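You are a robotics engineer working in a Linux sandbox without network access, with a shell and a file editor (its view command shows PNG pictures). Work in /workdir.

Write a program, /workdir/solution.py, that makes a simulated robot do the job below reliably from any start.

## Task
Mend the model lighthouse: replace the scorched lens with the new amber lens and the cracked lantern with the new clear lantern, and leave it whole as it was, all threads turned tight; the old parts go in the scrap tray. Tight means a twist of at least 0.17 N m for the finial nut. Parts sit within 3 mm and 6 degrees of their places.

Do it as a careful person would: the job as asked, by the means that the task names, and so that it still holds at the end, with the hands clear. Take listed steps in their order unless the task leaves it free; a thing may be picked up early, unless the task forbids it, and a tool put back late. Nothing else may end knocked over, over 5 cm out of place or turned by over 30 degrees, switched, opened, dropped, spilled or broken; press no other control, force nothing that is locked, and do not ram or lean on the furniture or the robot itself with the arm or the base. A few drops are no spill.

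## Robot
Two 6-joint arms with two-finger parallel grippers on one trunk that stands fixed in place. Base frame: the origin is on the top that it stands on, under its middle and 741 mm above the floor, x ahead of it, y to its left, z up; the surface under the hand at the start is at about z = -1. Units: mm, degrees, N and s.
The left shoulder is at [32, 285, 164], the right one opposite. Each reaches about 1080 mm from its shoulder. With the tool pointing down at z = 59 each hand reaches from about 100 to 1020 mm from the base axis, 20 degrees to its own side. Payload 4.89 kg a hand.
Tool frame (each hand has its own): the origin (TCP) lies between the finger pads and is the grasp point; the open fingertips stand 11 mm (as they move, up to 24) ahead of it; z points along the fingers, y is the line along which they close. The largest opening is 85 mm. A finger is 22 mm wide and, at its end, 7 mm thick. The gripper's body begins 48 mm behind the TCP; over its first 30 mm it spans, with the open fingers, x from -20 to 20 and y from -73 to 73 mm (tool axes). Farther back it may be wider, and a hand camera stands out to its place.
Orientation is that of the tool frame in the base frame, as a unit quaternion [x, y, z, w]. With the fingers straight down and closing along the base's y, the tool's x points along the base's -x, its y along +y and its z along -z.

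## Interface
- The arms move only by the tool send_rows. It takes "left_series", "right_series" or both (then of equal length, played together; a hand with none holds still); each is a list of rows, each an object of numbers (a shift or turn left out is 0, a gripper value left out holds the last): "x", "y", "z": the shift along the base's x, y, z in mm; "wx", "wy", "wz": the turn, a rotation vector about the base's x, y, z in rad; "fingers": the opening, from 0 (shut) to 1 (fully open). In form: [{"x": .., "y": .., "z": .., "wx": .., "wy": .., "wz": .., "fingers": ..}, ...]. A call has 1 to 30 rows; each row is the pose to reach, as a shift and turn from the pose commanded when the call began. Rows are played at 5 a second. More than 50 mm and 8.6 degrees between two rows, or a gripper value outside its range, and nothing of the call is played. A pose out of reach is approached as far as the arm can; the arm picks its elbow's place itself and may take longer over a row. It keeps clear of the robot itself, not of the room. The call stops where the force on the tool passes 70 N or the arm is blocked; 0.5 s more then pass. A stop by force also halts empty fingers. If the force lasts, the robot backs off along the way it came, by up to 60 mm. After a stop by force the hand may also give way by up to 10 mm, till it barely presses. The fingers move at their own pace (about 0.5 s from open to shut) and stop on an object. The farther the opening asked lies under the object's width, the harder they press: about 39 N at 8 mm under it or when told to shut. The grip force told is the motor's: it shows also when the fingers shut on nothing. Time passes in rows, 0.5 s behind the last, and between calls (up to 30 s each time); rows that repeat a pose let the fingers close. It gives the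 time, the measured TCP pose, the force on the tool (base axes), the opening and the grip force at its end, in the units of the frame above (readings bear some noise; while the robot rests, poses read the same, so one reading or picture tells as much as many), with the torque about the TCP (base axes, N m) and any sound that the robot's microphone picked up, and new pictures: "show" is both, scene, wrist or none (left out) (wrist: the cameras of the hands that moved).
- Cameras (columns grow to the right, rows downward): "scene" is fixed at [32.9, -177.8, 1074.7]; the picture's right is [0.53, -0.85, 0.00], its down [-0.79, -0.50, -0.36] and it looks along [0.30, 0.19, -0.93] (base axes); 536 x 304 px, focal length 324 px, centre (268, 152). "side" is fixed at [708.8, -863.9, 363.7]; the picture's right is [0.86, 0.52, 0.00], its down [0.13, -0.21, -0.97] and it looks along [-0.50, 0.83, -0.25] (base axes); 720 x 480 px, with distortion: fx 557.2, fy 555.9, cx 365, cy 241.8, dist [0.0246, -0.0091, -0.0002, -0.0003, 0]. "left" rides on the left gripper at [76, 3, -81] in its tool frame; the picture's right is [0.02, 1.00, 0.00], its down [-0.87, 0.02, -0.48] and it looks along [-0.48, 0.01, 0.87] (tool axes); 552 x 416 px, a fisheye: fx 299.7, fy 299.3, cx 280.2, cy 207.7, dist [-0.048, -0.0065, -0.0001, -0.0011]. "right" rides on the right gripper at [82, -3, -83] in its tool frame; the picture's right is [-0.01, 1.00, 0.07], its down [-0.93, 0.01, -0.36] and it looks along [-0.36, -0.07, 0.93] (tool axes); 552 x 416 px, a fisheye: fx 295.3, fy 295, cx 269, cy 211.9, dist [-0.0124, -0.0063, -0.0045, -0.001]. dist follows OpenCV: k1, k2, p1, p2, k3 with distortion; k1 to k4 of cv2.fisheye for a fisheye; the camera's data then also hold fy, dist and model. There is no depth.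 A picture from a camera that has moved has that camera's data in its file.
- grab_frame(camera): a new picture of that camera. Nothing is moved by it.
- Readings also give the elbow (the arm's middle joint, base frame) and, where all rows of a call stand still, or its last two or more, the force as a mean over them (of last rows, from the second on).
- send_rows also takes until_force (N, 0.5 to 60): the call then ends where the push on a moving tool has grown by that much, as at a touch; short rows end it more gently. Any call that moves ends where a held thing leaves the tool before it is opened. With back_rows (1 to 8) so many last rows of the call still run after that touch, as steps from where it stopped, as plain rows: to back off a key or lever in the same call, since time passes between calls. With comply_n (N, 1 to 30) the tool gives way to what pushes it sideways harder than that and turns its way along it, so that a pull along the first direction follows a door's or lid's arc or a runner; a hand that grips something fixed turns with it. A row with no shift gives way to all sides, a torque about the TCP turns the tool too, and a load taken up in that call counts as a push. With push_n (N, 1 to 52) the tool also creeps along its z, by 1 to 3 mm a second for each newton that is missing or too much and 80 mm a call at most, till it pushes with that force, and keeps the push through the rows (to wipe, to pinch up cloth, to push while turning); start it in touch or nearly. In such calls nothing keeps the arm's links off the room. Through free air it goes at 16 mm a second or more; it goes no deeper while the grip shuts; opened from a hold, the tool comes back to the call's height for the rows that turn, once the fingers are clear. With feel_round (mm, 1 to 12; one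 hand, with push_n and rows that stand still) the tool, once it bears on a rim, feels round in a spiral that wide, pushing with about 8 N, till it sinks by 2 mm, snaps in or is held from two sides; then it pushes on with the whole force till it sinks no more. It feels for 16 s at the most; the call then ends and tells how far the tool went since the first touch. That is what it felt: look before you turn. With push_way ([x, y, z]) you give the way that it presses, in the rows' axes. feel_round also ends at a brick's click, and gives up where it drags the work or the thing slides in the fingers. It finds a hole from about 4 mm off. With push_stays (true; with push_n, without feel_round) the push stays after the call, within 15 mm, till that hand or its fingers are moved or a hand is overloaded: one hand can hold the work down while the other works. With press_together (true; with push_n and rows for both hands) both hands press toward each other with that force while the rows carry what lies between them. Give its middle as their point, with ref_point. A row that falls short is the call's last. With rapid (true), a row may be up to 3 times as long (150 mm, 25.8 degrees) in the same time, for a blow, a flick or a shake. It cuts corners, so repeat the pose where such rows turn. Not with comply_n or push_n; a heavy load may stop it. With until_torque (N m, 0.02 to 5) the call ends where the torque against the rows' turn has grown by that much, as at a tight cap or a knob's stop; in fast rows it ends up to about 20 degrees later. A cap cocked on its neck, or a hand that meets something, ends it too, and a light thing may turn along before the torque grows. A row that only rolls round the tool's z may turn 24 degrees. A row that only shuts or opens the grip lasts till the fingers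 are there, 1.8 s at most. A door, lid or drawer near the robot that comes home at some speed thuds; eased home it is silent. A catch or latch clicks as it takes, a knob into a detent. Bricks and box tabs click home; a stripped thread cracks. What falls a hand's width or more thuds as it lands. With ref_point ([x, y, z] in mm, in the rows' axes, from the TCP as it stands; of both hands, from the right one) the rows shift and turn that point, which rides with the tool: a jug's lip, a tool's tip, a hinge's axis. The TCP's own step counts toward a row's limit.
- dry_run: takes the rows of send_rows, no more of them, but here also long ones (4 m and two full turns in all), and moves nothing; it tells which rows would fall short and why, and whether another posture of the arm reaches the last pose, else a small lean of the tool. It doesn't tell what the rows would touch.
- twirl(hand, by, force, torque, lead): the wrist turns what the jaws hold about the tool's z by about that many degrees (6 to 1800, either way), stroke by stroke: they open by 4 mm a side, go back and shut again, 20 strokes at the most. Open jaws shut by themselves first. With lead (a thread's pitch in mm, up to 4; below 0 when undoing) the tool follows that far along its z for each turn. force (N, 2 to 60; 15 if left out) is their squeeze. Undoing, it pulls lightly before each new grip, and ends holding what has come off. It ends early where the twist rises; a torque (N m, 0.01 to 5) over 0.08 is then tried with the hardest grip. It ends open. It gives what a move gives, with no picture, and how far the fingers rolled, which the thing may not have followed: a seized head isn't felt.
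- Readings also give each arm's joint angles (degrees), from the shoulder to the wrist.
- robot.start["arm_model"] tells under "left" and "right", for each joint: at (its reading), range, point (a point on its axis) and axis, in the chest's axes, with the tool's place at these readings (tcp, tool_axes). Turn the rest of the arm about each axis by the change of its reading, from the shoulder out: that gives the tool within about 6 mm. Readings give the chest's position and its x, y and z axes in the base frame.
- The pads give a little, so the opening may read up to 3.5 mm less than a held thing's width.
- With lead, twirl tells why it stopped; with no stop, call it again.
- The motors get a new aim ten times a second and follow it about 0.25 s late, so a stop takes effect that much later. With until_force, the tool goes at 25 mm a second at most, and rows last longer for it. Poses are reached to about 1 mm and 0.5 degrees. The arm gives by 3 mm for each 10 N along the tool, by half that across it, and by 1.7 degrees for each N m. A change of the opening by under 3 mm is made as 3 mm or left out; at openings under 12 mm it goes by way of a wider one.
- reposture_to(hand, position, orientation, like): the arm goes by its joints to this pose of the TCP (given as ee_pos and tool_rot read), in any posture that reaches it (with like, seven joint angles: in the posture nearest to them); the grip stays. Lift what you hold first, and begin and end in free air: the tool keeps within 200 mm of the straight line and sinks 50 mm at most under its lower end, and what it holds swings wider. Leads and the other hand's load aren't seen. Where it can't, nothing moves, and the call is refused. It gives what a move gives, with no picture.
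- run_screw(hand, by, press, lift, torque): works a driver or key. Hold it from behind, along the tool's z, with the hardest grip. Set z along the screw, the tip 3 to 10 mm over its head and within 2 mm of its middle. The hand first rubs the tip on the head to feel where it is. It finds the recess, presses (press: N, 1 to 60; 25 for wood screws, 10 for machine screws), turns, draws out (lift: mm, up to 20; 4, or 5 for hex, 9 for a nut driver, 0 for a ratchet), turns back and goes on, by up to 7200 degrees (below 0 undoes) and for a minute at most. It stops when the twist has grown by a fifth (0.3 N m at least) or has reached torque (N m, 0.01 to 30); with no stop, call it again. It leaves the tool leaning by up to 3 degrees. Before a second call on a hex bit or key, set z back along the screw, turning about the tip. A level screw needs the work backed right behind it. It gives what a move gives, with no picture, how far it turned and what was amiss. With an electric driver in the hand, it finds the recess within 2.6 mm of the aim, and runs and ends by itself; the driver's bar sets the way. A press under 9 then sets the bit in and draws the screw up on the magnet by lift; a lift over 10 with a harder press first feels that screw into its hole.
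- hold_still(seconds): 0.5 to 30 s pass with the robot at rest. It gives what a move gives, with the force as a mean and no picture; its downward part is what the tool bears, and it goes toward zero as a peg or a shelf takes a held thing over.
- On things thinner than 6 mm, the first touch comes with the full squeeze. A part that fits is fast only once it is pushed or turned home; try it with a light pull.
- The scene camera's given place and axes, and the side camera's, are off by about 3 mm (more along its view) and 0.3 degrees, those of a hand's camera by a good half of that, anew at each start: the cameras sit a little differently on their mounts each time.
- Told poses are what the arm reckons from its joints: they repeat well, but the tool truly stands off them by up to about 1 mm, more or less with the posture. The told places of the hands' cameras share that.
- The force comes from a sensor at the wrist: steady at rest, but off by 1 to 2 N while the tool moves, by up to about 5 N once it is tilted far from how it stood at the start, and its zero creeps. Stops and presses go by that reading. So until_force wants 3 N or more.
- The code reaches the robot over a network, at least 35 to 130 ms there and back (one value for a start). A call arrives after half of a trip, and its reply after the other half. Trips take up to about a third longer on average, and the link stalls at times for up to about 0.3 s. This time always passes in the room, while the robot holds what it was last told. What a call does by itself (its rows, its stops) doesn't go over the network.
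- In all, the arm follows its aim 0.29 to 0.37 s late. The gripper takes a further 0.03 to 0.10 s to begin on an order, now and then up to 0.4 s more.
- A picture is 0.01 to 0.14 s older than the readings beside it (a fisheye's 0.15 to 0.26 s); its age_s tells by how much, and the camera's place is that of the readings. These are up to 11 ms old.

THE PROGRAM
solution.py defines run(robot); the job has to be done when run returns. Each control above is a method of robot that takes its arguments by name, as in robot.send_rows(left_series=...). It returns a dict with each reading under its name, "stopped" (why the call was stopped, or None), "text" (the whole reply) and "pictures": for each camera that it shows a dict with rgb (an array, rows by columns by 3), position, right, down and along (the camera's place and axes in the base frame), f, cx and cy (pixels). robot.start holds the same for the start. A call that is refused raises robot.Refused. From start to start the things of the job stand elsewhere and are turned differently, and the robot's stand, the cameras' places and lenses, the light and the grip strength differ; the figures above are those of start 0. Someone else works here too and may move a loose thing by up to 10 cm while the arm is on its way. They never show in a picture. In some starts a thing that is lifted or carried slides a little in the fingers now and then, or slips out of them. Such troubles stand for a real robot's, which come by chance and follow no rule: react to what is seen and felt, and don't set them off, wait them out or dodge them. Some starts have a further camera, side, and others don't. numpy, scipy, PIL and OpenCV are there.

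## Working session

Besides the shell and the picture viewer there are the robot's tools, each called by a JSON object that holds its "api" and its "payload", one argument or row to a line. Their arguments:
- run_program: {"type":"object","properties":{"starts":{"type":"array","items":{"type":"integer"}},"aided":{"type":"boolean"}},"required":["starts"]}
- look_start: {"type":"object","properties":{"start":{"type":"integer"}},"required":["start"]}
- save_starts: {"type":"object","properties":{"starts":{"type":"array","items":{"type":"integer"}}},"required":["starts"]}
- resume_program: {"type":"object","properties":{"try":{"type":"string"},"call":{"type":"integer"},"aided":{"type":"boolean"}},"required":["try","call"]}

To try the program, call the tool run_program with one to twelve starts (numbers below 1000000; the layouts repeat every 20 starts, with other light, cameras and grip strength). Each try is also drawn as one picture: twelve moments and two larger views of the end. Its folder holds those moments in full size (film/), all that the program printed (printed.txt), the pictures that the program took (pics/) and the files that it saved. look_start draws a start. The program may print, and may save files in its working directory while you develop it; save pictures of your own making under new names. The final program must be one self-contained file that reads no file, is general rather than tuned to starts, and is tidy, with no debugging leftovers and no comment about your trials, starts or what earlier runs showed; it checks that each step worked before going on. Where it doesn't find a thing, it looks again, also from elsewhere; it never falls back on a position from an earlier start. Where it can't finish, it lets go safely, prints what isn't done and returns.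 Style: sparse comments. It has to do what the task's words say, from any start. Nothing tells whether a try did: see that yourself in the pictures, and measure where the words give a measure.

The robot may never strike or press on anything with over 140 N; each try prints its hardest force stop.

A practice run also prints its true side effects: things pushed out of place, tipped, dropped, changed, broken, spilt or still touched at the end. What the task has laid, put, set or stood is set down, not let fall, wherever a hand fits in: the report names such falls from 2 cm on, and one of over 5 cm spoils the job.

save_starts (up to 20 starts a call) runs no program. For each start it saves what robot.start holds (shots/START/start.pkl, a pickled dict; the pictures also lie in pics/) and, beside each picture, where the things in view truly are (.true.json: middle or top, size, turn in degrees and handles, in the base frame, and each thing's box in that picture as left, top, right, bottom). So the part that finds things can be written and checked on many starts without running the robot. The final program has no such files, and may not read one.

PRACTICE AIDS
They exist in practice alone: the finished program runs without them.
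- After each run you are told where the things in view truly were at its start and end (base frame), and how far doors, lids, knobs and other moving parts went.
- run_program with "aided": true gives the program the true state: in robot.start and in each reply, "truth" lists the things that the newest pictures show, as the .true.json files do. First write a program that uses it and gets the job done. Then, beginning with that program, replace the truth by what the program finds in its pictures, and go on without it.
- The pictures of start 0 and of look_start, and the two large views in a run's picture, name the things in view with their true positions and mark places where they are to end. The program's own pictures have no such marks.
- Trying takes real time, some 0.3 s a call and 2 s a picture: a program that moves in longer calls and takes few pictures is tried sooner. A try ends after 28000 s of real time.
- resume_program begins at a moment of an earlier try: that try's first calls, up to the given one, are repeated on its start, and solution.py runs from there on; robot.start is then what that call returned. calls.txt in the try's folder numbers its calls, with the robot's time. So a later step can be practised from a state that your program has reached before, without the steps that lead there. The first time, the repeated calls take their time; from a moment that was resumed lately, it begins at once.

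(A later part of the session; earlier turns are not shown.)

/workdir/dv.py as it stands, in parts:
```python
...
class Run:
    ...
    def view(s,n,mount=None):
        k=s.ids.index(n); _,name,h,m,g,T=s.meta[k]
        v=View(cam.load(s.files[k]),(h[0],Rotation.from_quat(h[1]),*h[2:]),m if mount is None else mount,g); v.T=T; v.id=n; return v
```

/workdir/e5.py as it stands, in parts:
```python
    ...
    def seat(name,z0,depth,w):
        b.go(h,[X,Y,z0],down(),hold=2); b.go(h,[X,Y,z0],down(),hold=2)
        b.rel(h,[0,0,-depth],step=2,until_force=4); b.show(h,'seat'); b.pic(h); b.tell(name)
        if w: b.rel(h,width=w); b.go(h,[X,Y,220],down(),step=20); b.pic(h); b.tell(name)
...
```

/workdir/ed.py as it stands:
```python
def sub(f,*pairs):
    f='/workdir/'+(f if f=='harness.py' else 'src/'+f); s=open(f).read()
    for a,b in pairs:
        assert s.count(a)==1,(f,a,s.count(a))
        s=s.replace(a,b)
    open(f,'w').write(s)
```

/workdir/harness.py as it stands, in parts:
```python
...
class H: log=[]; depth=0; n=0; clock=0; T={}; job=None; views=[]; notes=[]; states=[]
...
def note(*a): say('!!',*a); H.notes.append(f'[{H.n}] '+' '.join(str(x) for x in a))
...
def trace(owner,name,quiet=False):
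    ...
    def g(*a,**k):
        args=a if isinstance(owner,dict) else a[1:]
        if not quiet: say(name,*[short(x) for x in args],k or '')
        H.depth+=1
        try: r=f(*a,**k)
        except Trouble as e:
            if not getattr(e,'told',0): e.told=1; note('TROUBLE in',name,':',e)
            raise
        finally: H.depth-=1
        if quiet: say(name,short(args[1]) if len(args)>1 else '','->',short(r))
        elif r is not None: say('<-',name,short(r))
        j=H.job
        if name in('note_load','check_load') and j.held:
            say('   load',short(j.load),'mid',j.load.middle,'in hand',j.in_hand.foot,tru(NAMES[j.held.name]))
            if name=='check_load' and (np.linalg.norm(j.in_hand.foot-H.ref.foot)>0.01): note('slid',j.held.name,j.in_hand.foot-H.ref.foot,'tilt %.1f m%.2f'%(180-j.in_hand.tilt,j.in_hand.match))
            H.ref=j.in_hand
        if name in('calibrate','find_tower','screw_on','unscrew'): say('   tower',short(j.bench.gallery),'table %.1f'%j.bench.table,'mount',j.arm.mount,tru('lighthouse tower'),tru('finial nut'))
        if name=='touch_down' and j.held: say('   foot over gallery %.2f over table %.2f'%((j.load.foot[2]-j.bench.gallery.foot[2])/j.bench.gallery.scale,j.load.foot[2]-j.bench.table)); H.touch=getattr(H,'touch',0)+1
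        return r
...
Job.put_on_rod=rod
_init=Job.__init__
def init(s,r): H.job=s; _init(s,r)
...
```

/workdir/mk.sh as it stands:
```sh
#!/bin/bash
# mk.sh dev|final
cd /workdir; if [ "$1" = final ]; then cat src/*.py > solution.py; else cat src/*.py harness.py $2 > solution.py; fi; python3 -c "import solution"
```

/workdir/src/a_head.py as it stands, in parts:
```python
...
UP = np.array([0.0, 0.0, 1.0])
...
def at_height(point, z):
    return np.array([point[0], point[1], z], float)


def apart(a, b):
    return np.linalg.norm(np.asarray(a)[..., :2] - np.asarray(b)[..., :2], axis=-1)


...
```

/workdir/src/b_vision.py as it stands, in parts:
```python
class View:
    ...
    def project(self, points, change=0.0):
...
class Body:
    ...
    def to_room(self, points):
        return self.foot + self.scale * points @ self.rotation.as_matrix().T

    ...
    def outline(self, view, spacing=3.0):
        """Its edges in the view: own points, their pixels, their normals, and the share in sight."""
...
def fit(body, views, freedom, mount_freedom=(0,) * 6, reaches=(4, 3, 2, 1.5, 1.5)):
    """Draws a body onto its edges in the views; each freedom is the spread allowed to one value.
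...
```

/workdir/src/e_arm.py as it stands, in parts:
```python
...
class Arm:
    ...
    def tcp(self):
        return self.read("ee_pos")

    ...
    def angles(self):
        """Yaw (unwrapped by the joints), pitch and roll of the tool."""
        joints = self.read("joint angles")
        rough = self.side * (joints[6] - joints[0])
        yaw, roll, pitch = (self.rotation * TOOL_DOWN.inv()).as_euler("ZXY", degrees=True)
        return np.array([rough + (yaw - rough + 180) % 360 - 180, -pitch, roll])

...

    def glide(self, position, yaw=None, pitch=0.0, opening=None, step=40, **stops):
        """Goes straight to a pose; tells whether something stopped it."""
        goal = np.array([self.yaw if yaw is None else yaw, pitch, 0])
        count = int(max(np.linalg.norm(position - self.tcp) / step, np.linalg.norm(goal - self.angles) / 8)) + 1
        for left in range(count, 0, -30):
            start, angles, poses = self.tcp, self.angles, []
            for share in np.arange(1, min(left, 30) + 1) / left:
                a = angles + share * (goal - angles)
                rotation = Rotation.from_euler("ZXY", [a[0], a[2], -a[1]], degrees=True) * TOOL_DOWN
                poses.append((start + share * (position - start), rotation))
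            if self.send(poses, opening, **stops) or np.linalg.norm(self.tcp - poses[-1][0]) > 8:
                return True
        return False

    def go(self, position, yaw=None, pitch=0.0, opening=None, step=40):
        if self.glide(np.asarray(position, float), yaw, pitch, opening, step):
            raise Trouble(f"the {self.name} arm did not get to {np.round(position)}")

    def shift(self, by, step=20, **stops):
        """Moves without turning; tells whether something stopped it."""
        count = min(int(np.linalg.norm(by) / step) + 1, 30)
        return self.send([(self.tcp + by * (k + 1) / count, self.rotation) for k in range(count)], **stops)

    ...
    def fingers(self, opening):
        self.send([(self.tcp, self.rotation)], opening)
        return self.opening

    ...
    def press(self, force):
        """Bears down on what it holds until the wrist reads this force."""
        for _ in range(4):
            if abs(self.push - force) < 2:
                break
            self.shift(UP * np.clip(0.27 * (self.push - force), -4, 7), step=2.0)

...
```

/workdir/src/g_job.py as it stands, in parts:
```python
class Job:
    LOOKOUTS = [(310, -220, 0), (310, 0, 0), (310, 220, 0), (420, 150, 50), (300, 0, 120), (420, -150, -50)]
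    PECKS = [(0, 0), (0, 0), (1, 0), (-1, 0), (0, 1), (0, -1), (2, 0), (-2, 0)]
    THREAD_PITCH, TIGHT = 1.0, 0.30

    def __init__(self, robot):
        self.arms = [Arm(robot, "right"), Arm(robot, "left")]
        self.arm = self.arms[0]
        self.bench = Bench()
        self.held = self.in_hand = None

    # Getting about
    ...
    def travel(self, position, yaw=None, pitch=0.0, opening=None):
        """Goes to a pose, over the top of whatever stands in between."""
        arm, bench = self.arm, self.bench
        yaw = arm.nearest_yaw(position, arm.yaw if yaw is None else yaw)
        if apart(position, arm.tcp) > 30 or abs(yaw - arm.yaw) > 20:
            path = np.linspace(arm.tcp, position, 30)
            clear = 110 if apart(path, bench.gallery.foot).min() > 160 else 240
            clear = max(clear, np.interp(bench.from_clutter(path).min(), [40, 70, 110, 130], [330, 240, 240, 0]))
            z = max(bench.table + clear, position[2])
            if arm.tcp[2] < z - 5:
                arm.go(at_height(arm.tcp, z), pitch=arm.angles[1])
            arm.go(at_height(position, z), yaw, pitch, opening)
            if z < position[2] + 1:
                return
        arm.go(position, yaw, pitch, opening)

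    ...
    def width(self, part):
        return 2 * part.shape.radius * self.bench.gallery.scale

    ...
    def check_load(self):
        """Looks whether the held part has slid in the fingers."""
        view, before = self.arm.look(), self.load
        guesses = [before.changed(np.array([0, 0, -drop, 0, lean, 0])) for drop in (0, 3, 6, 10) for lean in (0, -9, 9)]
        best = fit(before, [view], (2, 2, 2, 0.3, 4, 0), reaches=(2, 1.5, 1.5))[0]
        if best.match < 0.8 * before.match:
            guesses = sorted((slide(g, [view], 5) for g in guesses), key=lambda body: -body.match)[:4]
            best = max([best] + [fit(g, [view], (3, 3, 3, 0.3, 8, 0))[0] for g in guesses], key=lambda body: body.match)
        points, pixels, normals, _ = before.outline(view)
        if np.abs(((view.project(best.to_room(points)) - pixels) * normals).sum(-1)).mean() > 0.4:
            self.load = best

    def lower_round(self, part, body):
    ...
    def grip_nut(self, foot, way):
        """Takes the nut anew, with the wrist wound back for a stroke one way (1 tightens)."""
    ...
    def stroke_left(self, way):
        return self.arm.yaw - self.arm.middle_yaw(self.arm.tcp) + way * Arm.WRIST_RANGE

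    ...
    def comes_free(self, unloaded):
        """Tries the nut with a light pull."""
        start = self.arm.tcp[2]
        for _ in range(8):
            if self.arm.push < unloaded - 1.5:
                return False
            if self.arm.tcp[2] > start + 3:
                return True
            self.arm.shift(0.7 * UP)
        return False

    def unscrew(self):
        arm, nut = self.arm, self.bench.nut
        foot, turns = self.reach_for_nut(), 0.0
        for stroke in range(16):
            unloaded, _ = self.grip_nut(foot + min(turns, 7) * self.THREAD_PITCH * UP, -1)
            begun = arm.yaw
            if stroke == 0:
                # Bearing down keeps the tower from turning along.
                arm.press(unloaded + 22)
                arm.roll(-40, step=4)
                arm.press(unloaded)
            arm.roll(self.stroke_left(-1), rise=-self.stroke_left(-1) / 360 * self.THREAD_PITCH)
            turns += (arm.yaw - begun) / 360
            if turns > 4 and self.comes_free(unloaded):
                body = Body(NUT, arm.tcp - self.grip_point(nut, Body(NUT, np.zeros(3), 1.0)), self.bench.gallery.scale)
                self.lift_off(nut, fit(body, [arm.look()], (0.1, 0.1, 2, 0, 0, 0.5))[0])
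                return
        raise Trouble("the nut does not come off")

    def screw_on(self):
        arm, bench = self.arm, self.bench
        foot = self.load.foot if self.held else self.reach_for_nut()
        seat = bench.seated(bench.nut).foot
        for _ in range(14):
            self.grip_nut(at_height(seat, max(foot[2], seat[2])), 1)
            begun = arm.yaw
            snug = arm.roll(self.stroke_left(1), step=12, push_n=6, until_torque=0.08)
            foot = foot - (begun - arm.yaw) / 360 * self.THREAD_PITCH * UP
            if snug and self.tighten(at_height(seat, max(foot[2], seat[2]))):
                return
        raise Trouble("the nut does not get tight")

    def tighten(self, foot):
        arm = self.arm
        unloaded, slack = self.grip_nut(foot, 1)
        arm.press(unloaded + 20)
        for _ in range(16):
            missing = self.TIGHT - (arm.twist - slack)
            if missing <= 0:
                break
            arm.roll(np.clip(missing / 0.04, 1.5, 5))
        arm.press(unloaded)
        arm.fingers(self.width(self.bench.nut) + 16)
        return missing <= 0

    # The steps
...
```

{"api": "run_program", "payload": {
  "starts": [20,22,23,24],
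  "aided": true
}}

```text
start 20: the program ran to its end; ended at 640 s after 456 calls; force stops 0; side effects: none; picture: runs/025_start20/film.png
truly, at the start (base frame, mm): lighthouse tower middle [178.0, -48.0, 77.0], turned -122.0 degrees; amber lens middle [208.0, 191.0, 15.0], turned 10.0 degrees; clear lantern middle [226.0, 132.0, 21.0], turned 160.0 degrees; lantern roof middle [177.0, -48.0, 135.0], turned -122.0 degrees; finial nut middle [177.0, -48.0, 156.0], turned -122.0 degrees; cracked lantern middle [177.0, -48.0, 107.0], turned -122.0 degrees; scrap tray top [297.0, -332.0, 3.0], turned -87.0 degrees; book middle [433.0, 56.0, 99.0], turned -73.0 degrees; polishing cloth middle [361.0, -510.0, 17.0], its own corners [[441.0, -525.0, 0.0], [453.0, -450.0, 11.0], [252.0, -516.0, 0.0], [341.0, -627.0, 0.0]], 29% lying open; spares tray middle [209.0, 172.0, 5.0], turned -87.0 degrees
truly, at the end (base frame, mm): lighthouse tower middle [178.0, -49.0, 77.0], turned -144.0 degrees; amber lens middle [177.0, -50.0, 108.0], turned -2.0 degrees; clear lantern middle [177.0, -49.0, 107.0], turned 136.0 degrees; lantern roof middle [176.0, -49.0, 134.0], turned -146.0 degrees; finial nut middle [177.0, -49.0, 156.0], turned 2.0 degrees; scorched lens middle [308.0, -287.0, 15.0], turned -77.0 degrees; cracked lantern middle [313.0, -371.0, 20.0], turned -163.0 degrees; scrap tray top [297.0, -332.0, 3.0], turned -87.0 degrees; book middle [433.0, 56.0, 99.0], turned -73.0 degrees; spares tray middle [209.0, 172.0, 5.0], turned -87.0 degrees; scrap tray middle [297.0, -332.0, 11.0], turned -87.0 degrees
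[181] slid cracked lantern [ 0.84 -0.19 -0.67] tilt 0.2 m0.83
[208] slid scorched lens [-1.13 -0.16  0.91] tilt 0.3 m0.89
[274] slid amber lens [ 0.07 -0.24  0.57] tilt 0.4 m0.88
[337] slid roof [-0.23 -0.59  0.45] tilt 0.2 m0.87
cpu 6

start 22: the program ran to its end; ended at 533 s after 386 calls; force stops 0; side effects: none; picture: runs/025_start22/film.png
truly, at the start (base frame, mm): lighthouse tower middle [341.0, 43.0, 78.0], turned -66.0 degrees; amber lens middle [273.0, 340.0, 13.0], turned 143.0 degrees; clear lantern middle [323.0, 234.0, 19.0], turned -146.0 degrees; lantern roof middle [340.0, 42.0, 137.0], turned -66.0 degrees; finial nut middle [340.0, 42.0, 159.0], turned -66.0 degrees; cracked lantern middle [340.0, 42.0, 109.0], turned -66.0 degrees; scrap tray top [350.0, -143.0, 0.0], turned -83.0 degrees; water jug middle [560.0, 74.0, 101.0], turned 85.0 degrees; scrap tray middle [350.0, -143.0, 9.0], turned -83.0 degrees; red t-shirt middle [421.0, 542.0, 37.0], its own corners (two of the hem, then the upper outer ends) [[419.0, 616.0, 2.0], [437.0, 531.0, 2.0], [318.0, 523.0, 1.0], [500.0, 599.0, 1.0]], the middle of its top edge [352.0, 466.0, 5.0], 16% lying open; spares tray middle [301.0, 291.0, 2.0], turned -84.0 degrees; shirt basket middle [412.0, 545.0, 25.0], turned -178.0 degrees; polishing cloth middle [420.0, -380.0, 14.0], its own corners [[500.0, -397.0, -3.0], [514.0, -322.0, 9.0], [312.0, -383.0, -3.0], [397.0, -496.0, -3.0]], 29% lying open
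truly, at the end (base frame, mm): lighthouse tower middle [341.0, 43.0, 78.0], turned -64.0 degrees; amber lens middle [341.0, 42.0, 110.0], turned 141.0 degrees; clear lantern middle [341.0, 43.0, 109.0], turned -148.0 degrees; lantern roof middle [341.0, 42.0, 137.0], turned -101.0 degrees; finial nut middle [341.0, 42.0, 159.0], turned 82.0 degrees; scorched lens middle [368.0, -89.0, 13.0], turned -110.0 degrees; cracked lantern middle [369.0, -178.0, 19.0], turned -23.0 degrees; scrap tray top [350.0, -143.0, 0.0], turned -83.0 degrees; water jug middle [560.0, 74.0, 101.0], turned 85.0 degrees; scrap tray middle [350.0, -143.0, 9.0], turned -83.0 degrees; spares tray middle [301.0, 291.0, 2.0], turned -84.0 degrees
[140] slid roof [-0.25  0.46 -0.1 ] tilt 0.7 m0.94
[171] slid cracked lantern [ 0.76  0.49 -0.53] tilt 0.2 m0.76
[228] slid amber lens [-0.9  -0.18  0.63] tilt 0.1 m0.91
[259] slid clear lantern [-0.15 -0.32  0.07] tilt 0.3 m0.77
[288] slid roof [-0.42  0.07  0.04] tilt 0.2 m0.94
[319] slid finial nut [-0.49 -0.17  0.26] tilt 0.3 m0.92
cpu 5

start 23: the program ran to its end; ended at 647 s after 476 calls; force stops 0; side effects: none; picture: runs/025_start23/film.png
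truly, at the start (base frame, mm): lighthouse tower middle [177.0, -85.0, 78.0], turned -128.0 degrees; amber lens middle [195.0, 238.0, 13.0], turned -17.0 degrees; clear lantern middle [220.0, 128.0, 18.0], turned -27.0 degrees; lantern roof middle [176.0, -85.0, 137.0], turned -128.0 degrees; finial nut middle [176.0, -85.0, 159.0], turned -128.0 degrees; cracked lantern middle [176.0, -85.0, 109.0], turned -128.0 degrees; scrap tray top [220.0, -284.0, 0.0], turned -73.0 degrees; pen pot middle [482.0, -456.0, 45.0], turned 121.0 degrees; water jug middle [468.0, -110.0, 101.0], turned -166.0 degrees
truly, at the end (base frame, mm): lighthouse tower middle [178.0, -84.0, 78.0], turned -118.0 degrees; amber lens middle [177.0, -84.0, 110.0], turned -12.0 degrees; clear lantern middle [177.0, -85.0, 109.0], turned -27.0 degrees; lantern roof middle [177.0, -84.0, 137.0], turned -119.0 degrees; finial nut middle [177.0, -84.0, 159.0], turned -116.0 degrees; scorched lens middle [226.0, -233.0, 13.0], turned -85.0 degrees; cracked lantern middle [243.0, -310.0, 19.0], turned -144.0 degrees; scrap tray top [220.0, -284.0, 0.0], turned -73.0 degrees; scrap tray middle [220.0, -284.0, 9.0], turned -73.0 degrees; water jug middle [468.0, -110.0, 101.0], turned -166.0 degrees; spares tray middle [212.0, 185.0, 2.0], turned -84.0 degrees
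[130] slid finial nut [-0.39 -0.   -0.01] tilt 0.6 m0.93
[182] slid cracked lantern [ 0.59  0.15 -0.52] tilt 0.2 m0.80
[210] slid scorched lens [-0.81 -0.09  1.46] tilt 0.3 m0.97
[335] slid roof [-0.53  0.18  0.81] tilt 0.4 m0.79
[343] pecks roof 2
cpu 6

start 24: the program ran to its end; ended at 532 s after 391 calls; force stops 0; side effects: none; picture: runs/025_start24/film.png
truly, at the start (base frame, mm): lighthouse tower middle [330.0, -138.0, 82.0], turned -81.0 degrees; amber lens middle [280.0, 131.0, 14.0], turned 128.0 degrees; clear lantern middle [272.0, 54.0, 20.0], turned 24.0 degrees; lantern roof middle [330.0, -139.0, 143.0], turned -81.0 degrees; finial nut middle [330.0, -139.0, 166.0], turned -81.0 degrees; cracked lantern middle [330.0, -139.0, 114.0], turned -81.0 degrees; scrap tray top [235.0, -377.0, 2.0], turned -88.0 degrees; small spray bottle middle [552.0, -33.0, 110.0], turned -141.0 degrees; polishing cloth middle [330.0, -568.0, 16.0], its own corners [[408.0, -591.0, -1.0], [428.0, -517.0, 10.0], [222.0, -562.0, -1.0], [298.0, -681.0, -1.0]], 29% lying open
truly, at the end (base frame, mm): lighthouse tower middle [331.0, -139.0, 82.0], turned -81.0 degrees; amber lens middle [330.0, -139.0, 115.0], turned 128.0 degrees; clear lantern middle [330.0, -139.0, 114.0], turned 24.0 degrees; lantern roof middle [330.0, -140.0, 143.0], turned -81.0 degrees; finial nut middle [330.0, -139.0, 165.0], turned 149.0 degrees; scorched lens middle [255.0, -327.0, 14.0], turned -79.0 degrees; cracked lantern middle [252.0, -403.0, 20.0], turned -89.0 degrees; scrap tray top [235.0, -377.0, 2.0], turned -88.0 degrees; small spray bottle middle [552.0, -33.0, 110.0], turned -141.0 degrees; scrap tray middle [235.0, -377.0, 10.0], turned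 -88.0 degrees; spares tray middle [268.0, 109.0, 3.0], turned -96.0 degrees
[171] slid cracked lantern [ 0.67 -0.01 -0.33] tilt 0.3 m0.82
[176] TROUBLE in travel : the left arm did not get to [ 253. -402.  299.]
[206] slid scorched lens [-1.36 -0.01  1.18] tilt 0.1 m0.93
[265] slid clear lantern [ 0.37 -0.07  0.33] tilt 0.1 m0.78
[324] slid finial nut [-0.62 -0.51 -0.04] tilt 0.3 m0.94
[331] pecks finial nut 2
cpu 5
```

```bash
cd /workdir; cat > yaws.py <<'EOF'
import sys; from dv import *
for r in sys.argv[1:]:
    R=Run(r); last=None; out=[]
    for m in R.meta:
        t=m[5].get('lighthouse tower')
        if t and (last is None or abs(t['yaw']-last)>1): out.append(f"{m[0]}:{t['yaw']:.0f}"); last=t['yaw']
    print(r,' '.join(out))
EOF
python3 yaws.py 025_start20 025_start23; L=runs/025_start20/log.txt; grep -n "tighten\|unscrew\|screw_on" $L | cut -c1-100; awk '/screw_on/{f=1} f' $L | grep -E "push_n" | cut -c1-210; tail -22 $L | cut -c1-150; awk '$1>=168 && $1<=180' runs/025_start24/log.txt | grep -E ' > |dry|best_yaw|travel' | cut -c1-330
```

```text
025_start20 6:-122 119:-120
025_start23 6:-128 122:-119
45:  50   57.6     unscrew 
626: 370  477.1   screw_on 
684: 411  588.7     tighten [177.01 -48.66 143.53] 
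713: 437  618.1     <- tighten False
721: 442  623.7     tighten [177.01 -48.66 143.53] 
737: 455  638.3     <- tighten True
 375  490.7     > r 29 {'push_n': 6, 'until_torque': 0.08} [177.4, -49.0, 178.2] j7 168.1 F [-0.6, -1.7, 3.1] Tz 0.01 w 24.0 g 63.0  
 380  504.6     > r 29 {'push_n': 6, 'until_torque': 0.08} [177.5, -49.1, 177.7] j7 168.1 F [-1.0, -2.0, 5.7] Tz 0.01 w 24.0 g 63.3  
 385  519.1     > r 29 {'push_n': 6, 'until_torque': 0.08} [177.2, -49.1, 174.8] j7 167.8 F [-0.5, -1.4, 5.8] Tz 0.01 w 23.5 g 62.0  
 390  533.1     > r 28 {'push_n': 6, 'until_torque': 0.08} [177.2, -48.9, 174.4] j7 168.0 F [-0.8, -1.2, 5.3] Tz 0.0 w 23.5 g 62.6  
 395  547.6     > r 28 {'push_n': 6, 'until_torque': 0.08} [176.8, -48.7, 172.3] j7 168.1 F [0.0, -1.5, 6.1] Tz 0.0 w 23.5 g 63.2  
 400  561.9     > r 29 {'push_n': 6, 'until_torque': 0.08} [177.3, -48.9, 171.1] j7 167.8 F [-0.8, -1.5, 5.9] Tz 0.0 w 23.5 g 62.7  
 405  576.1     > r 28 {'push_n': 6, 'until_torque': 0.08} [177.2, -48.5, 170.1] j7 168.2 F [-1.7, -1.0, 5.7] Tz 0.01 w 23.5 g 62.6  
 411  588.7     > r 28 {'push_n': 6, 'until_torque': 0.08} [177.1, -48.5, 169.9] j7 6.6 F [0.8, -0.9, 3.0] Tz -0.12 w 23.5 g 62.9 stopped in row 17 (right hand): the torque grew by the amount asked; t 
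 442  623.7     > r 28 {'push_n': 6, 'until_torque': 0.08} [177.6, -48.2, 172.2] j7 -166.0 F [0.2, -0.3, 0.5] Tz -0.08 w 23.5 g 62.9 stopped in row 2 (right hand): the torque grew by the amount asked; th 
 441  622.8         > r 1  [177.4, -48.5, 172.2] j7 -167.8 F [-0.2, -1.1, 0.5] Tz -0.02 w 23.5 g 62.9  
 441  622.8     <- grip_nut [0.30,-0.01]
 442  623.7     > r 28 {'push_n': 6, 'until_torque': 0.08} [177.6, -48.2, 172.2] j7 -166.0 F [0.2, -0.3, 0.5] Tz -0.08 w 23.5 g 62.9 stopped in row 2 
 442  623.7     tighten [177.01 -48.66 143.53] 
 442  623.7       grip_nut [177.01 -48.66 143.53] 1 
 443  624.9         > r 1  [177.5, -48.3, 172.2] j7 -166.8 F [-0.1, -0.9, 0.0] Tz -0.01 w 35.5 g 0.1  
 444  625.9         > r 1  [177.5, -48.3, 172.1] j7 -168.3 F [0.1, -0.8, 0.7] Tz -0.02 w 35.5 g 0.1  
 446  628.0         > r 1  [176.8, -49.2, 172.2] j7 -168.3 F [0.5, -0.9, 0.5] Tz -0.01 w 35.5 g 0.1  
 446  628.0         shut_on finial nut 
 447  629.2           > r 1  [176.7, -49.3, 172.4] j7 -168.3 F [0.4, -0.8, 0.3] Tz 0.0 w 23.5 g 62.9  
 447  629.2       <- grip_nut [0.50,-0.01]
 448  630.6       > r 3  [176.7, -49.3, 172.4] j7 -168.2 F [-1.4, -2.9, 11.4] Tz -0.02 w 23.5 g 62.8  
 449  631.8       > r 2  [176.8, -49.3, 172.4] j7 -168.2 F [-2.1, -4.3, 16.6] Tz -0.03 w 23.5 g 62.6  
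 450  632.8       > r 1  [176.8, -49.3, 172.4] j7 -168.2 F [-2.6, -5.0, 19.2] Tz -0.03 w 23.5 g 62.6  
 451  633.8       > r 1  [177.5, -47.9, 172.2] j7 -163.9 F [0.1, -1.1, 20.4] Tz 0.3 w 23.5 g 62.7  
 452  635.1       > r 3  [177.5, -48.1, 172.2] j7 -163.4 F [1.6, 0.3, 5.2] Tz 0.07 w 23.5 g 62.8  
 453  636.1       > r 1  [177.2, -48.6, 172.5] j7 -163.3 F [0.5, -0.3, 4.0] Tz -0.03 w 23.5 g 62.5  
 454  637.1       > r 1  [176.6, -49.0, 172.3] j7 -163.3 F [0.3, -0.5, 0.6] Tz -0.01 w 23.5 g 63.1  
 455  638.3       > r 1  [176.6, -49.0, 172.2] j7 -163.3 F [0.1, -0.6, 0.2] Tz -0.01 w 39.5 g 0.0  
 455  638.3     <- tighten True
 455  638.3      tower B([177.01 -48.66  86.34] s0.937 t0.0 m0.64) table -0.8 mount [ 0.93 -0.66  0.06 -0.15  0.25  0.19] lighthouse tower@455 [178.0,
 456  640.1   > r 5  [176.9, -49.2, 252.1] j7 -163.3 F [0.2, -1.1, 0.8] Tz -0.01 w 39.5 g 0.0  
 168  224.2       > l 2  [253.0, -402.9, 238.8] j7 159.7 F [-0.4, 0.7, -0.1] Tz 0.01 w 46.7 g 28.3  
 169  226.1       > l 4  [253.7, -404.1, 90.7] j7 159.8 F [-0.3, 0.7, 0.3] Tz 0.0 w 46.7 g 28.8  
 172  229.8     > l 9 {'until_force': 5} [253.0, -403.3, 48.7] j7 160.2 F [-0.3, 0.5, 0.5] Tz 0.02 w 46.7 g 28.4  
 173  232.0       > l 10 {'until_force': 4} [253.2, -403.1, 39.5] j7 160.2 F [0.0, 0.2, 1.1] Tz 0.01 w 46.7 g 28.1 stopped in row 8 (left hand): the force on the tool changed by as much 
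 174  233.1       > l 1  [253.2, -403.1, 39.5] j7 160.2 F [-0.2, 0.5, 0.3] Tz 0.01 w 59.7 g 0.1  
 175  234.4     > l 3  [253.4, -402.5, 89.6] j7 160.2 F [-0.6, 0.4, 0.1] Tz -0.01 w 59.7 g 0.0  
 175  234.4         travel [ 330.22 -138.33  205.32] 92.59 {'opening': np.float64(40.6806280433418)}
 176  236.4           > l 6  [252.7, -401.5, 287.4] j7 160.4 F [-0.3, 0.5, 0.2] Tz 0.01 w 59.7 g 0.2  {'left hand out of reach, approached as far as the arm can': 'row 6 (row 6: joint 3 at its end (1 is at the shoulder); short by 12.0 mm and 0.0 degree
 176  236.4           !! TROUBLE in travel : the left arm did not get to [ 253. -402.  299.]
 178  238.4 > l 1  [252.6, -401.2, 286.9] j7 160.3 F [-0.2, 0.6, 0.2] Tz 0.01 w 59.7 g 0.0  
 178  238.4         travel [ 330.22 -138.33  205.32] 92.59 {'opening': np.float64(40.6806280433418)}
 179  239.3           > l 1  [253.2, -400.5, 291.3] j7 160.1 F [0.5, 0.6, 0.2] Tz 0.0 w 59.7 g 0.1  {'left hand out of reach, approached as far as the arm can': 'row 1 (row 1: joint 3 at its end (1 is at the shoulder); short by 6.0 mm and 0.0 degrees
 180  241.7           > l 7  [329.7, -137.9, 298.5] j7 144.2 F [0.1, 0.0, 0.4] Tz 0.0 w 40.7 g 0.1  
```

View /workdir/runs/025_start20/film.png

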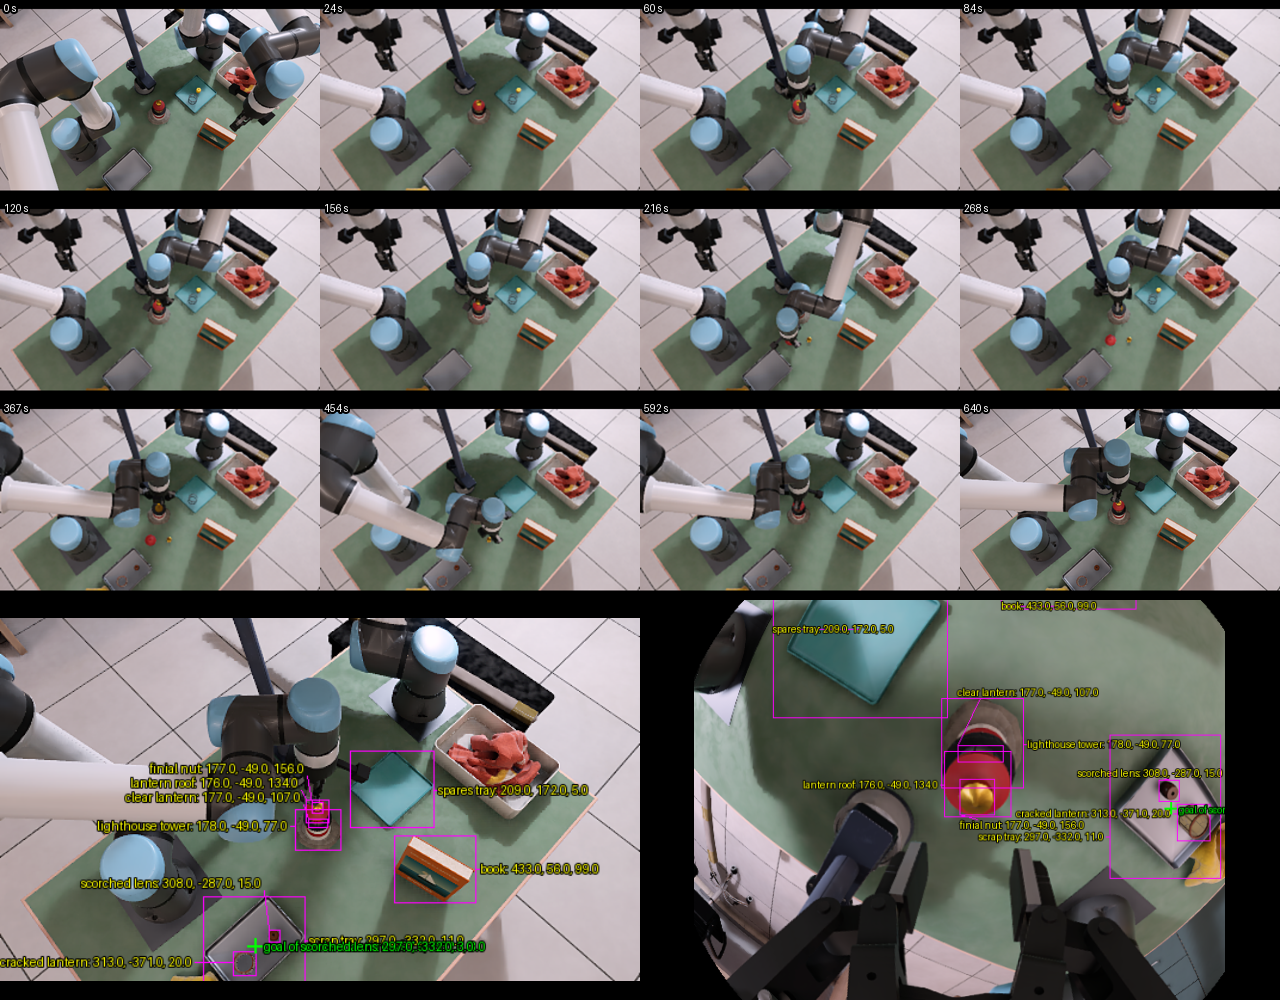

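```bash
cd /workdir && for s in 20 22 23 24; do echo == $s; L=runs/025_start$s/log.txt; awk '/ tighten \[/{f=1} f' $L | grep ' > ' | sed -E 's/.* j7 ([-0-9.]+) F \[[^,]*, [^,]*, ([-0-9.]+)\] Tz ([-0-9.]+) w ([0-9.]+).*/\1|\2|\3/' | tr '\n' ' '; echo; echo -n 'undo: '; awk '/ shut_on finial/{f=1} f' $L | grep ' > ' | head -9 | sed -E 's/.* j7 ([-0-9.]+) F \[[^,]*, [^,]*, ([-0-9.]+)\] Tz ([-0-9.]+) w ([0-9.]+).*/\1|\2|\3/' | tr '\n' ' '; echo; done; grep -h "calibrate" -A60 runs/025_start2*/log.txt | grep -E "tower B" | grep -v "mount \[0. 0" | cut -c1-175 | awk '!s[$0]++' | head; grep -h "foot over" runs/025_start2*/log.txt | awk '{printf "%s/%s ", $6,$9} NR%8==0{print ""}'
```

```text
== 20
6.3|0.7|-0.02 -168.0|-0.1|-0.02 -168.1|0.8|-0.02 -168.1|10.9|-0.03 -168.1|16.2|-0.02 -168.1|18.9|-0.03 -163.2|17.9|0.19 -161.0|17.7|0.19 -158.2|18.3|0.24 -157.1|18.7|0.23 -155.4|18.4|0.24 -153.8|19.1|0.25 -152.2|17.0|0.25 -151.1|17.2|0.19 -148.5|16.9|0.27 -146.7|17.6|0.27 -145.4|17.1|0.15 -141.7|18.1|0.26 -140.6|17.7|0.25 -139.0|18.1|0.26 -137.4|17.7|0.26 -136.1|17.3|0.26 -135.8|7.8|0.1 -135.7|0.3|0.05 -135.7|0.1|0.0 -135.7|0.6|0.0 -167.9|-0.2|-0.01 -167.8|0.5|-0.02 -166.0|0.5|-0.08 -166.8|0.0|-0.01 -168.3|0.7|-0.02 -168.3|0.5|-0.01 -168.3|0.3|0.0 -168.2|11.4|-0.02 -168.2|16.6|-0.03 -168.2|19.2|-0.03 -163.9|20.4|0.3 -163.4|5.2|0.07 -163.3|4.0|-0.03 -163.3|0.6|-0.01 -163.3|0.2|-0.01 -163.3|0.8|-0.01 
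undo: -167.8|1.0|-0.02 -167.8|11.2|0.02 -167.8|18.7|0.0 -167.8|21.1|0.01 -127.9|19.4|-0.03 -127.8|7.4|0.01 -127.9|4.2|0.0 -127.8|2.6|0.0 -127.9|0.2|0.0 
== 22
-62.3|-0.6|0.02 -168.0|-0.3|0.0 -168.0|-0.5|0.0 -168.1|-0.2|0.0 -167.9|-0.3|0.0 -167.9|-0.2|0.01 -167.9|9.1|0.01 -167.8|16.4|0.0 -167.8|18.7|-0.01 -163.2|18.7|0.16 -159.9|19.0|0.19 -157.1|18.0|0.2 -154.8|17.5|0.27 -153.1|18.0|0.28 -152.0|17.0|0.28 -150.5|17.4|0.3 -150.1|5.3|0.1 -150.1|3.6|0.04 -150.0|0.1|0.01 -149.8|-1.2|0.0 -149.8|-1.5|0.0 
undo: 168.1|0.6|-0.01 168.1|10.0|0.01 168.1|17.0|0.02 168.0|19.3|0.04 168.0|21.7|0.03 127.8|21.5|-0.03 127.7|9.5|0.01 127.7|2.9|0.0 127.7|0.5|0.0 
== 23
141.0|0.1|0.01 -167.9|-0.2|0.02 -167.8|0.4|-0.01 -167.8|11.3|0.02 -167.8|16.6|0.04 -167.8|18.1|0.04 -163.1|19.0|0.25 -161.5|17.8|0.28 -160.0|18.2|0.27 -158.8|18.4|0.28 -157.1|18.6|0.26 -155.5|15.4|0.25 -153.8|15.0|0.24 -151.6|15.5|0.17 -148.0|15.4|0.19 -144.7|14.9|0.2 -141.8|15.4|0.23 -139.5|15.1|0.24 -137.8|14.9|0.31 -136.1|15.8|0.23 -133.9|14.3|0.17 -130.0|15.2|0.18 -129.8|3.8|0.1 -129.7|-0.1|0.1 -129.7|0.1|0.01 -129.7|0.1|0.0 -167.6|-0.1|0.0 -167.9|-0.6|0.01 -167.9|0.2|0.0 -166.0|0.4|-0.2 -167.0|0.3|0.01 -168.0|0.1|0.0 -168.0|0.7|0.0 -168.1|11.1|0.0 -168.0|16.2|-0.01 -167.9|21.9|-0.02 -163.3|17.5|0.25 -161.6|17.8|0.27 -160.5|17.9|0.27 -158.9|18.6|0.25 -157.0|18.4|0.25 -155.6|17.8|0.26 -154.2|17.7|0.25 -152.7|18.2|0.19 -149.9|19.4|0.18 -146.7|17.5|0.15 -143.1|18.1|0.19 -140.4|18.9|0.22 -138.5|17.9|0.28 -137.1|17.9|0.31 -136.8|4.7|0.13 -136.7|2.3|0.1 -136.7|-0.1|0.1 -136.6|0.3|0.01 -136.6|-0.4|-0.01 
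undo: -167.8|0.7|0.01 -167.8|10.3|0.0 -167.9|19.4|-0.03 -167.9|19.6|-0.03 -167.9|22.4|-0.04 -127.9|20.0|-0.02 -127.9|7.8|-0.01 -127.9|2.9|-0.01 -127.9|2.6|0.0 
== 24
92.4|0.0|-0.01 167.9|-0.2|0.0 167.9|-0.3|-0.02 167.9|9.0|0.01 167.9|15.8|-0.01 167.8|17.7|0.0 167.8|19.9|0.0 163.4|22.0|0.15 159.6|20.3|0.2 157.4|19.6|0.2 154.6|19.0|0.25 153.2|21.8|0.31 152.8|7.6|0.18 152.7|2.0|0.06 152.7|0.6|0.09 152.8|0.3|0.0 152.8|0.1|-0.01 
undo: -167.6|0.8|0.01 -167.6|9.3|-0.01 -167.6|16.1|-0.03 -167.6|20.4|-0.02 -128.0|19.8|-0.01 -128.0|9.5|-0.01 -128.0|4.8|-0.01 -128.0|1.0|0.0 167.9|0.5|-0.03 
  50   57.6        tower B([176.94 -48.38  87.33] s0.940 t0.0 m0.75) table -0.1 mount [-1.68  1.03 -2.79 -0.32 -0.03 -0.13] lighthouse tower@50 [178.0, -48.0, 77.0] z[-1.0, 15
  53   61.1            tower B([176.85 -48.55  87.36] s0.940 t0.0 m0.78) table -0.1 mount [-1.68  1.03 -2.79 -0.32 -0.03 -0.13] lighthouse tower@53 [178.0, -48.0, 77.0] z[-1.0
 250  338.2              tower B([176.95 -48.33  86.29] s0.937 t0.0 m0.68) table -0.8 mount [ 0.93 -0.66  0.06 -0.15  0.25  0.19] lighthouse tower@250 [178.0, -48.0, 77.0] z[-
  43   44.3        tower B([341.09  41.65  87.93] s0.979 t0.0 m0.76) table -3.1 mount [ 1.37  0.69  0.35 -0.22  0.03 -0.05] lighthouse tower@43 [341.0, 43.0, 78.0] z[-4.0, 159
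  46   47.8            tower B([341.08  41.62  87.93] s0.979 t0.0 m0.80) table -3.1 mount [ 1.37  0.69  0.35 -0.22  0.03 -0.05] lighthouse tower@46 [341.0, 43.0, 78.0] z[-4.0,
  50   54.8        tower B([176.06 -84.82  88.  ] s0.973 t0.0 m0.78) table -2.5 mount [ 0.04  1.72 -0.86 -0.24 -0.07  0.02] lighthouse tower@50 [177.0, -85.0, 78.0] z[-4.0, 15
  53   58.1            tower B([176.3  -84.98  88.03] s0.973 t0.0 m0.82) table -2.5 mount [ 0.04  1.72 -0.86 -0.24 -0.07  0.02] lighthouse tower@53 [177.0, -85.0, 78.0] z[-4.0
 252  325.5              tower B([176.98 -84.51  87.61] s0.974 t0.0 m0.66) table -3.0 mount [ 0.61  0.82  1.81 -0.19 -0.1   0.06] lighthouse tower@252 [177.0, -85.0, 78.0] z[-
  50   55.2        tower B([ 330.07 -138.36   91.85] s1.003 t0.0 m0.77) table -1.5 mount [-4.08  1.13 -1.8  -0.14 -0.28  0.02] lighthouse tower@50 [330.0, -138.0, 82.0] z[-2.0
  53   58.5            tower B([ 330.14 -138.12   91.85] s1.003 t0.0 m0.78) table -1.5 mount [-4.08  1.13 -1.8  -0.14 -0.28  0.02] lighthouse tower@53 [330.0, -138.0, 82.0] z[
-94.12/-1.05 -93.42/-0.39 -89.35/3.43 -90.35/2.50 9.80/96.31 4.07/90.94 41.07/125.60 68.55/151.35 
-93.22/-0.22 -92.70/0.30 -88.76/4.15 -88.87/4.05 9.62/100.43 4.90/95.81 41.34/131.47 67.08/156.66 
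-94.55/-1.51 -93.96/-0.93 -89.18/3.72 -90.72/2.22 11.63/101.92 5.42/95.87 72.38/161.10 40.56/130.10 
69.09/157.89 -93.96/-0.96 -93.70/-0.70 -90.37/2.64 -90.84/2.16 9.91/103.25 3.52/96.83 40.92/134.36 
72.03/165.58 66.55/160.08 
```

```bash
cd /workdir && python3 - <<'EOF'
from ed import sub
sub('e_arm.py',
("def glide(self, position, yaw=None, pitch=0.0, opening=None, step=40, **stops):","def glide(self, position, yaw=None, pitch=0.0, opening=None, step=40, slack=8, **stops):"),
("poses[-1][0]) > 8:","poses[-1][0]) > slack:"),
('''opening=None, step=40):
        if self.glide(np.asarray(position, float), yaw, pitch, opening, step):''','''opening=None, step=40, slack=8):
        if self.glide(np.asarray(position, float), yaw, pitch, opening, step, slack):'''),
("np.clip(0.27 * (self.push - force), -4, 7), step=2.0)","np.clip(0.4 * (self.push - force), -9, 9), step=3.0)"),
("abs(self.push - force) < 2:","abs(self.push - force) < 1.5:"))
sub('g_job.py',
("arm.go(at_height(arm.tcp, z), pitch=arm.angles[1])","arm.go(at_height(arm.tcp, z), pitch=arm.angles[1], slack=slack)"),
("            arm.go(at_height(position, z), yaw, pitch, opening)","            arm.go(at_height(position, z), yaw, pitch, opening, slack=slack)"),
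("            if arm.tcp[2] < z - 5:","            slack = max(8, z - bench.table - 235)\n            if arm.tcp[2] < z - 5:"),
("THREAD_PITCH, TIGHT = 1.0, 0.30","THREAD_PITCH, TIGHT, AMPLY_TIGHT = 1.0, 0.205, 0.25"),
('''        best = fit(before, [view], (2, 2, 2, 0.3, 4, 0), reaches=(2, 1.5, 1.5))[0]
''','''        best = fit(before, [view], (0.5, 0.5, 0.03, 0.1, 0.3, 0), reaches=(2, 1.5, 1.5))[0]
        if best.match > 0.85 * min(before.match, 0.85) and apart(best.middle, before.middle) < 0.7:
            self.load = best
            return
        best = fit(before, [view], (2, 2, 2, 0.3, 4, 0))[0]
'''),
('''        points, pixels, normals, _ = before.outline(view)
        if np.abs(((view.project(best.to_room(points)) - pixels) * normals).sum(-1)).mean() > 0.4:
            self.load = best
''','''        self.load = best
'''),
('''        start = self.arm.tcp[2]
        for _ in range(8):''','''        self.arm.press(unloaded)
        start = self.arm.tcp[2]
        for _ in range(8):'''),
("self.arm.shift(0.7 * UP)","self.arm.shift(1.0 * UP)"),
('''                # Bearing down keeps the tower from turning along.
                arm.press(unloaded + 22)
                arm.roll(-40, step=4)
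                arm.press(unloaded)
            arm.roll(self.stroke_left(-1), rise=-self.stroke_left(-1) / 360 * self.THREAD_PITCH)
''','''                self.loosen(unloaded, slack)
            arm.roll(self.stroke_left(-1), push_n=6)
'''),
("unloaded, _ = self.grip_nut(foot + min","unloaded, slack = self.grip_nut(foot + min"),
("if turns > 4 and","if turns > 5 and"),
('''    def unscrew(self):''','''    def loosen(self, unloaded, slack):
        """Breaks the nut loose, bearing down so that the tower does not turn along."""
        arm = self.arm
        for force in (20, 20, 20, 20, 24, 28, 32, 32, 32, 32):
            arm.press(unloaded + force)
            arm.roll(-5)
            if slack - arm.twist < 0.06:
                break
        arm.press(unloaded + 6)

    def unscrew(self):'''),
("step=12, push_n=6, until_torque=0.08)","step=12, push_n=11, until_torque=0.07) or arm.twist - slack > 0.07"),
("            self.grip_nut(at_height(seat, max(foot[2], seat[2])), 1)","            _, slack = self.grip_nut(at_height(seat, max(foot[2], seat[2])), 1)"),
('''        arm.press(unloaded + 20)
        for _ in range(16):
            missing = self.TIGHT - (arm.twist - slack)
            if missing <= 0:
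                break
            arm.roll(np.clip(missing / 0.04, 1.5, 5))
        arm.press(unloaded)
        arm.fingers(self.width(self.bench.nut) + 16)
        return missing <= 0
''','''        twists = [0.0]
        for force in (18, 18, 18, 20, 22, 24, 27, 30):
            arm.press(unloaded + force)
            arm.roll(5 if twists[-1] < 0.12 else 2.5)
            twists.append(arm.twist - slack)
            if twists[-1] > self.AMPLY_TIGHT:
                break
        arm.press(unloaded)
        arm.fingers(self.width(self.bench.nut) + 16)
        return max(twists) > self.TIGHT
'''))
sub('harness.py',
("(np.linalg.norm(j.in_hand.foot-H.ref.foot)>0.01)","(np.linalg.norm(j.in_hand.foot-H.ref.foot)>0.7)"),
("_init=Job.__init__","""_roll=Arm.roll
def roll(s,d,*a,**k):
    r=_roll(s,d,*a,**k)
    if abs(d)<=5 and not k: H.tw.append('%.2f@%.0f'%(s.twist,s.push))
    return r
Arm.roll=roll; H.tw=[]
def twl(n):
    f=getattr(Job,n)
    def g(s,*a):
        H.tw=[]
        try: return f(s,*a)
        finally: note(n,*H.tw)
    setattr(Job,n,g)
twl('loosen'); twl('tighten')
_init=Job.__init__"""))
EOF
./mk.sh dev
```

```text
(no output)
```

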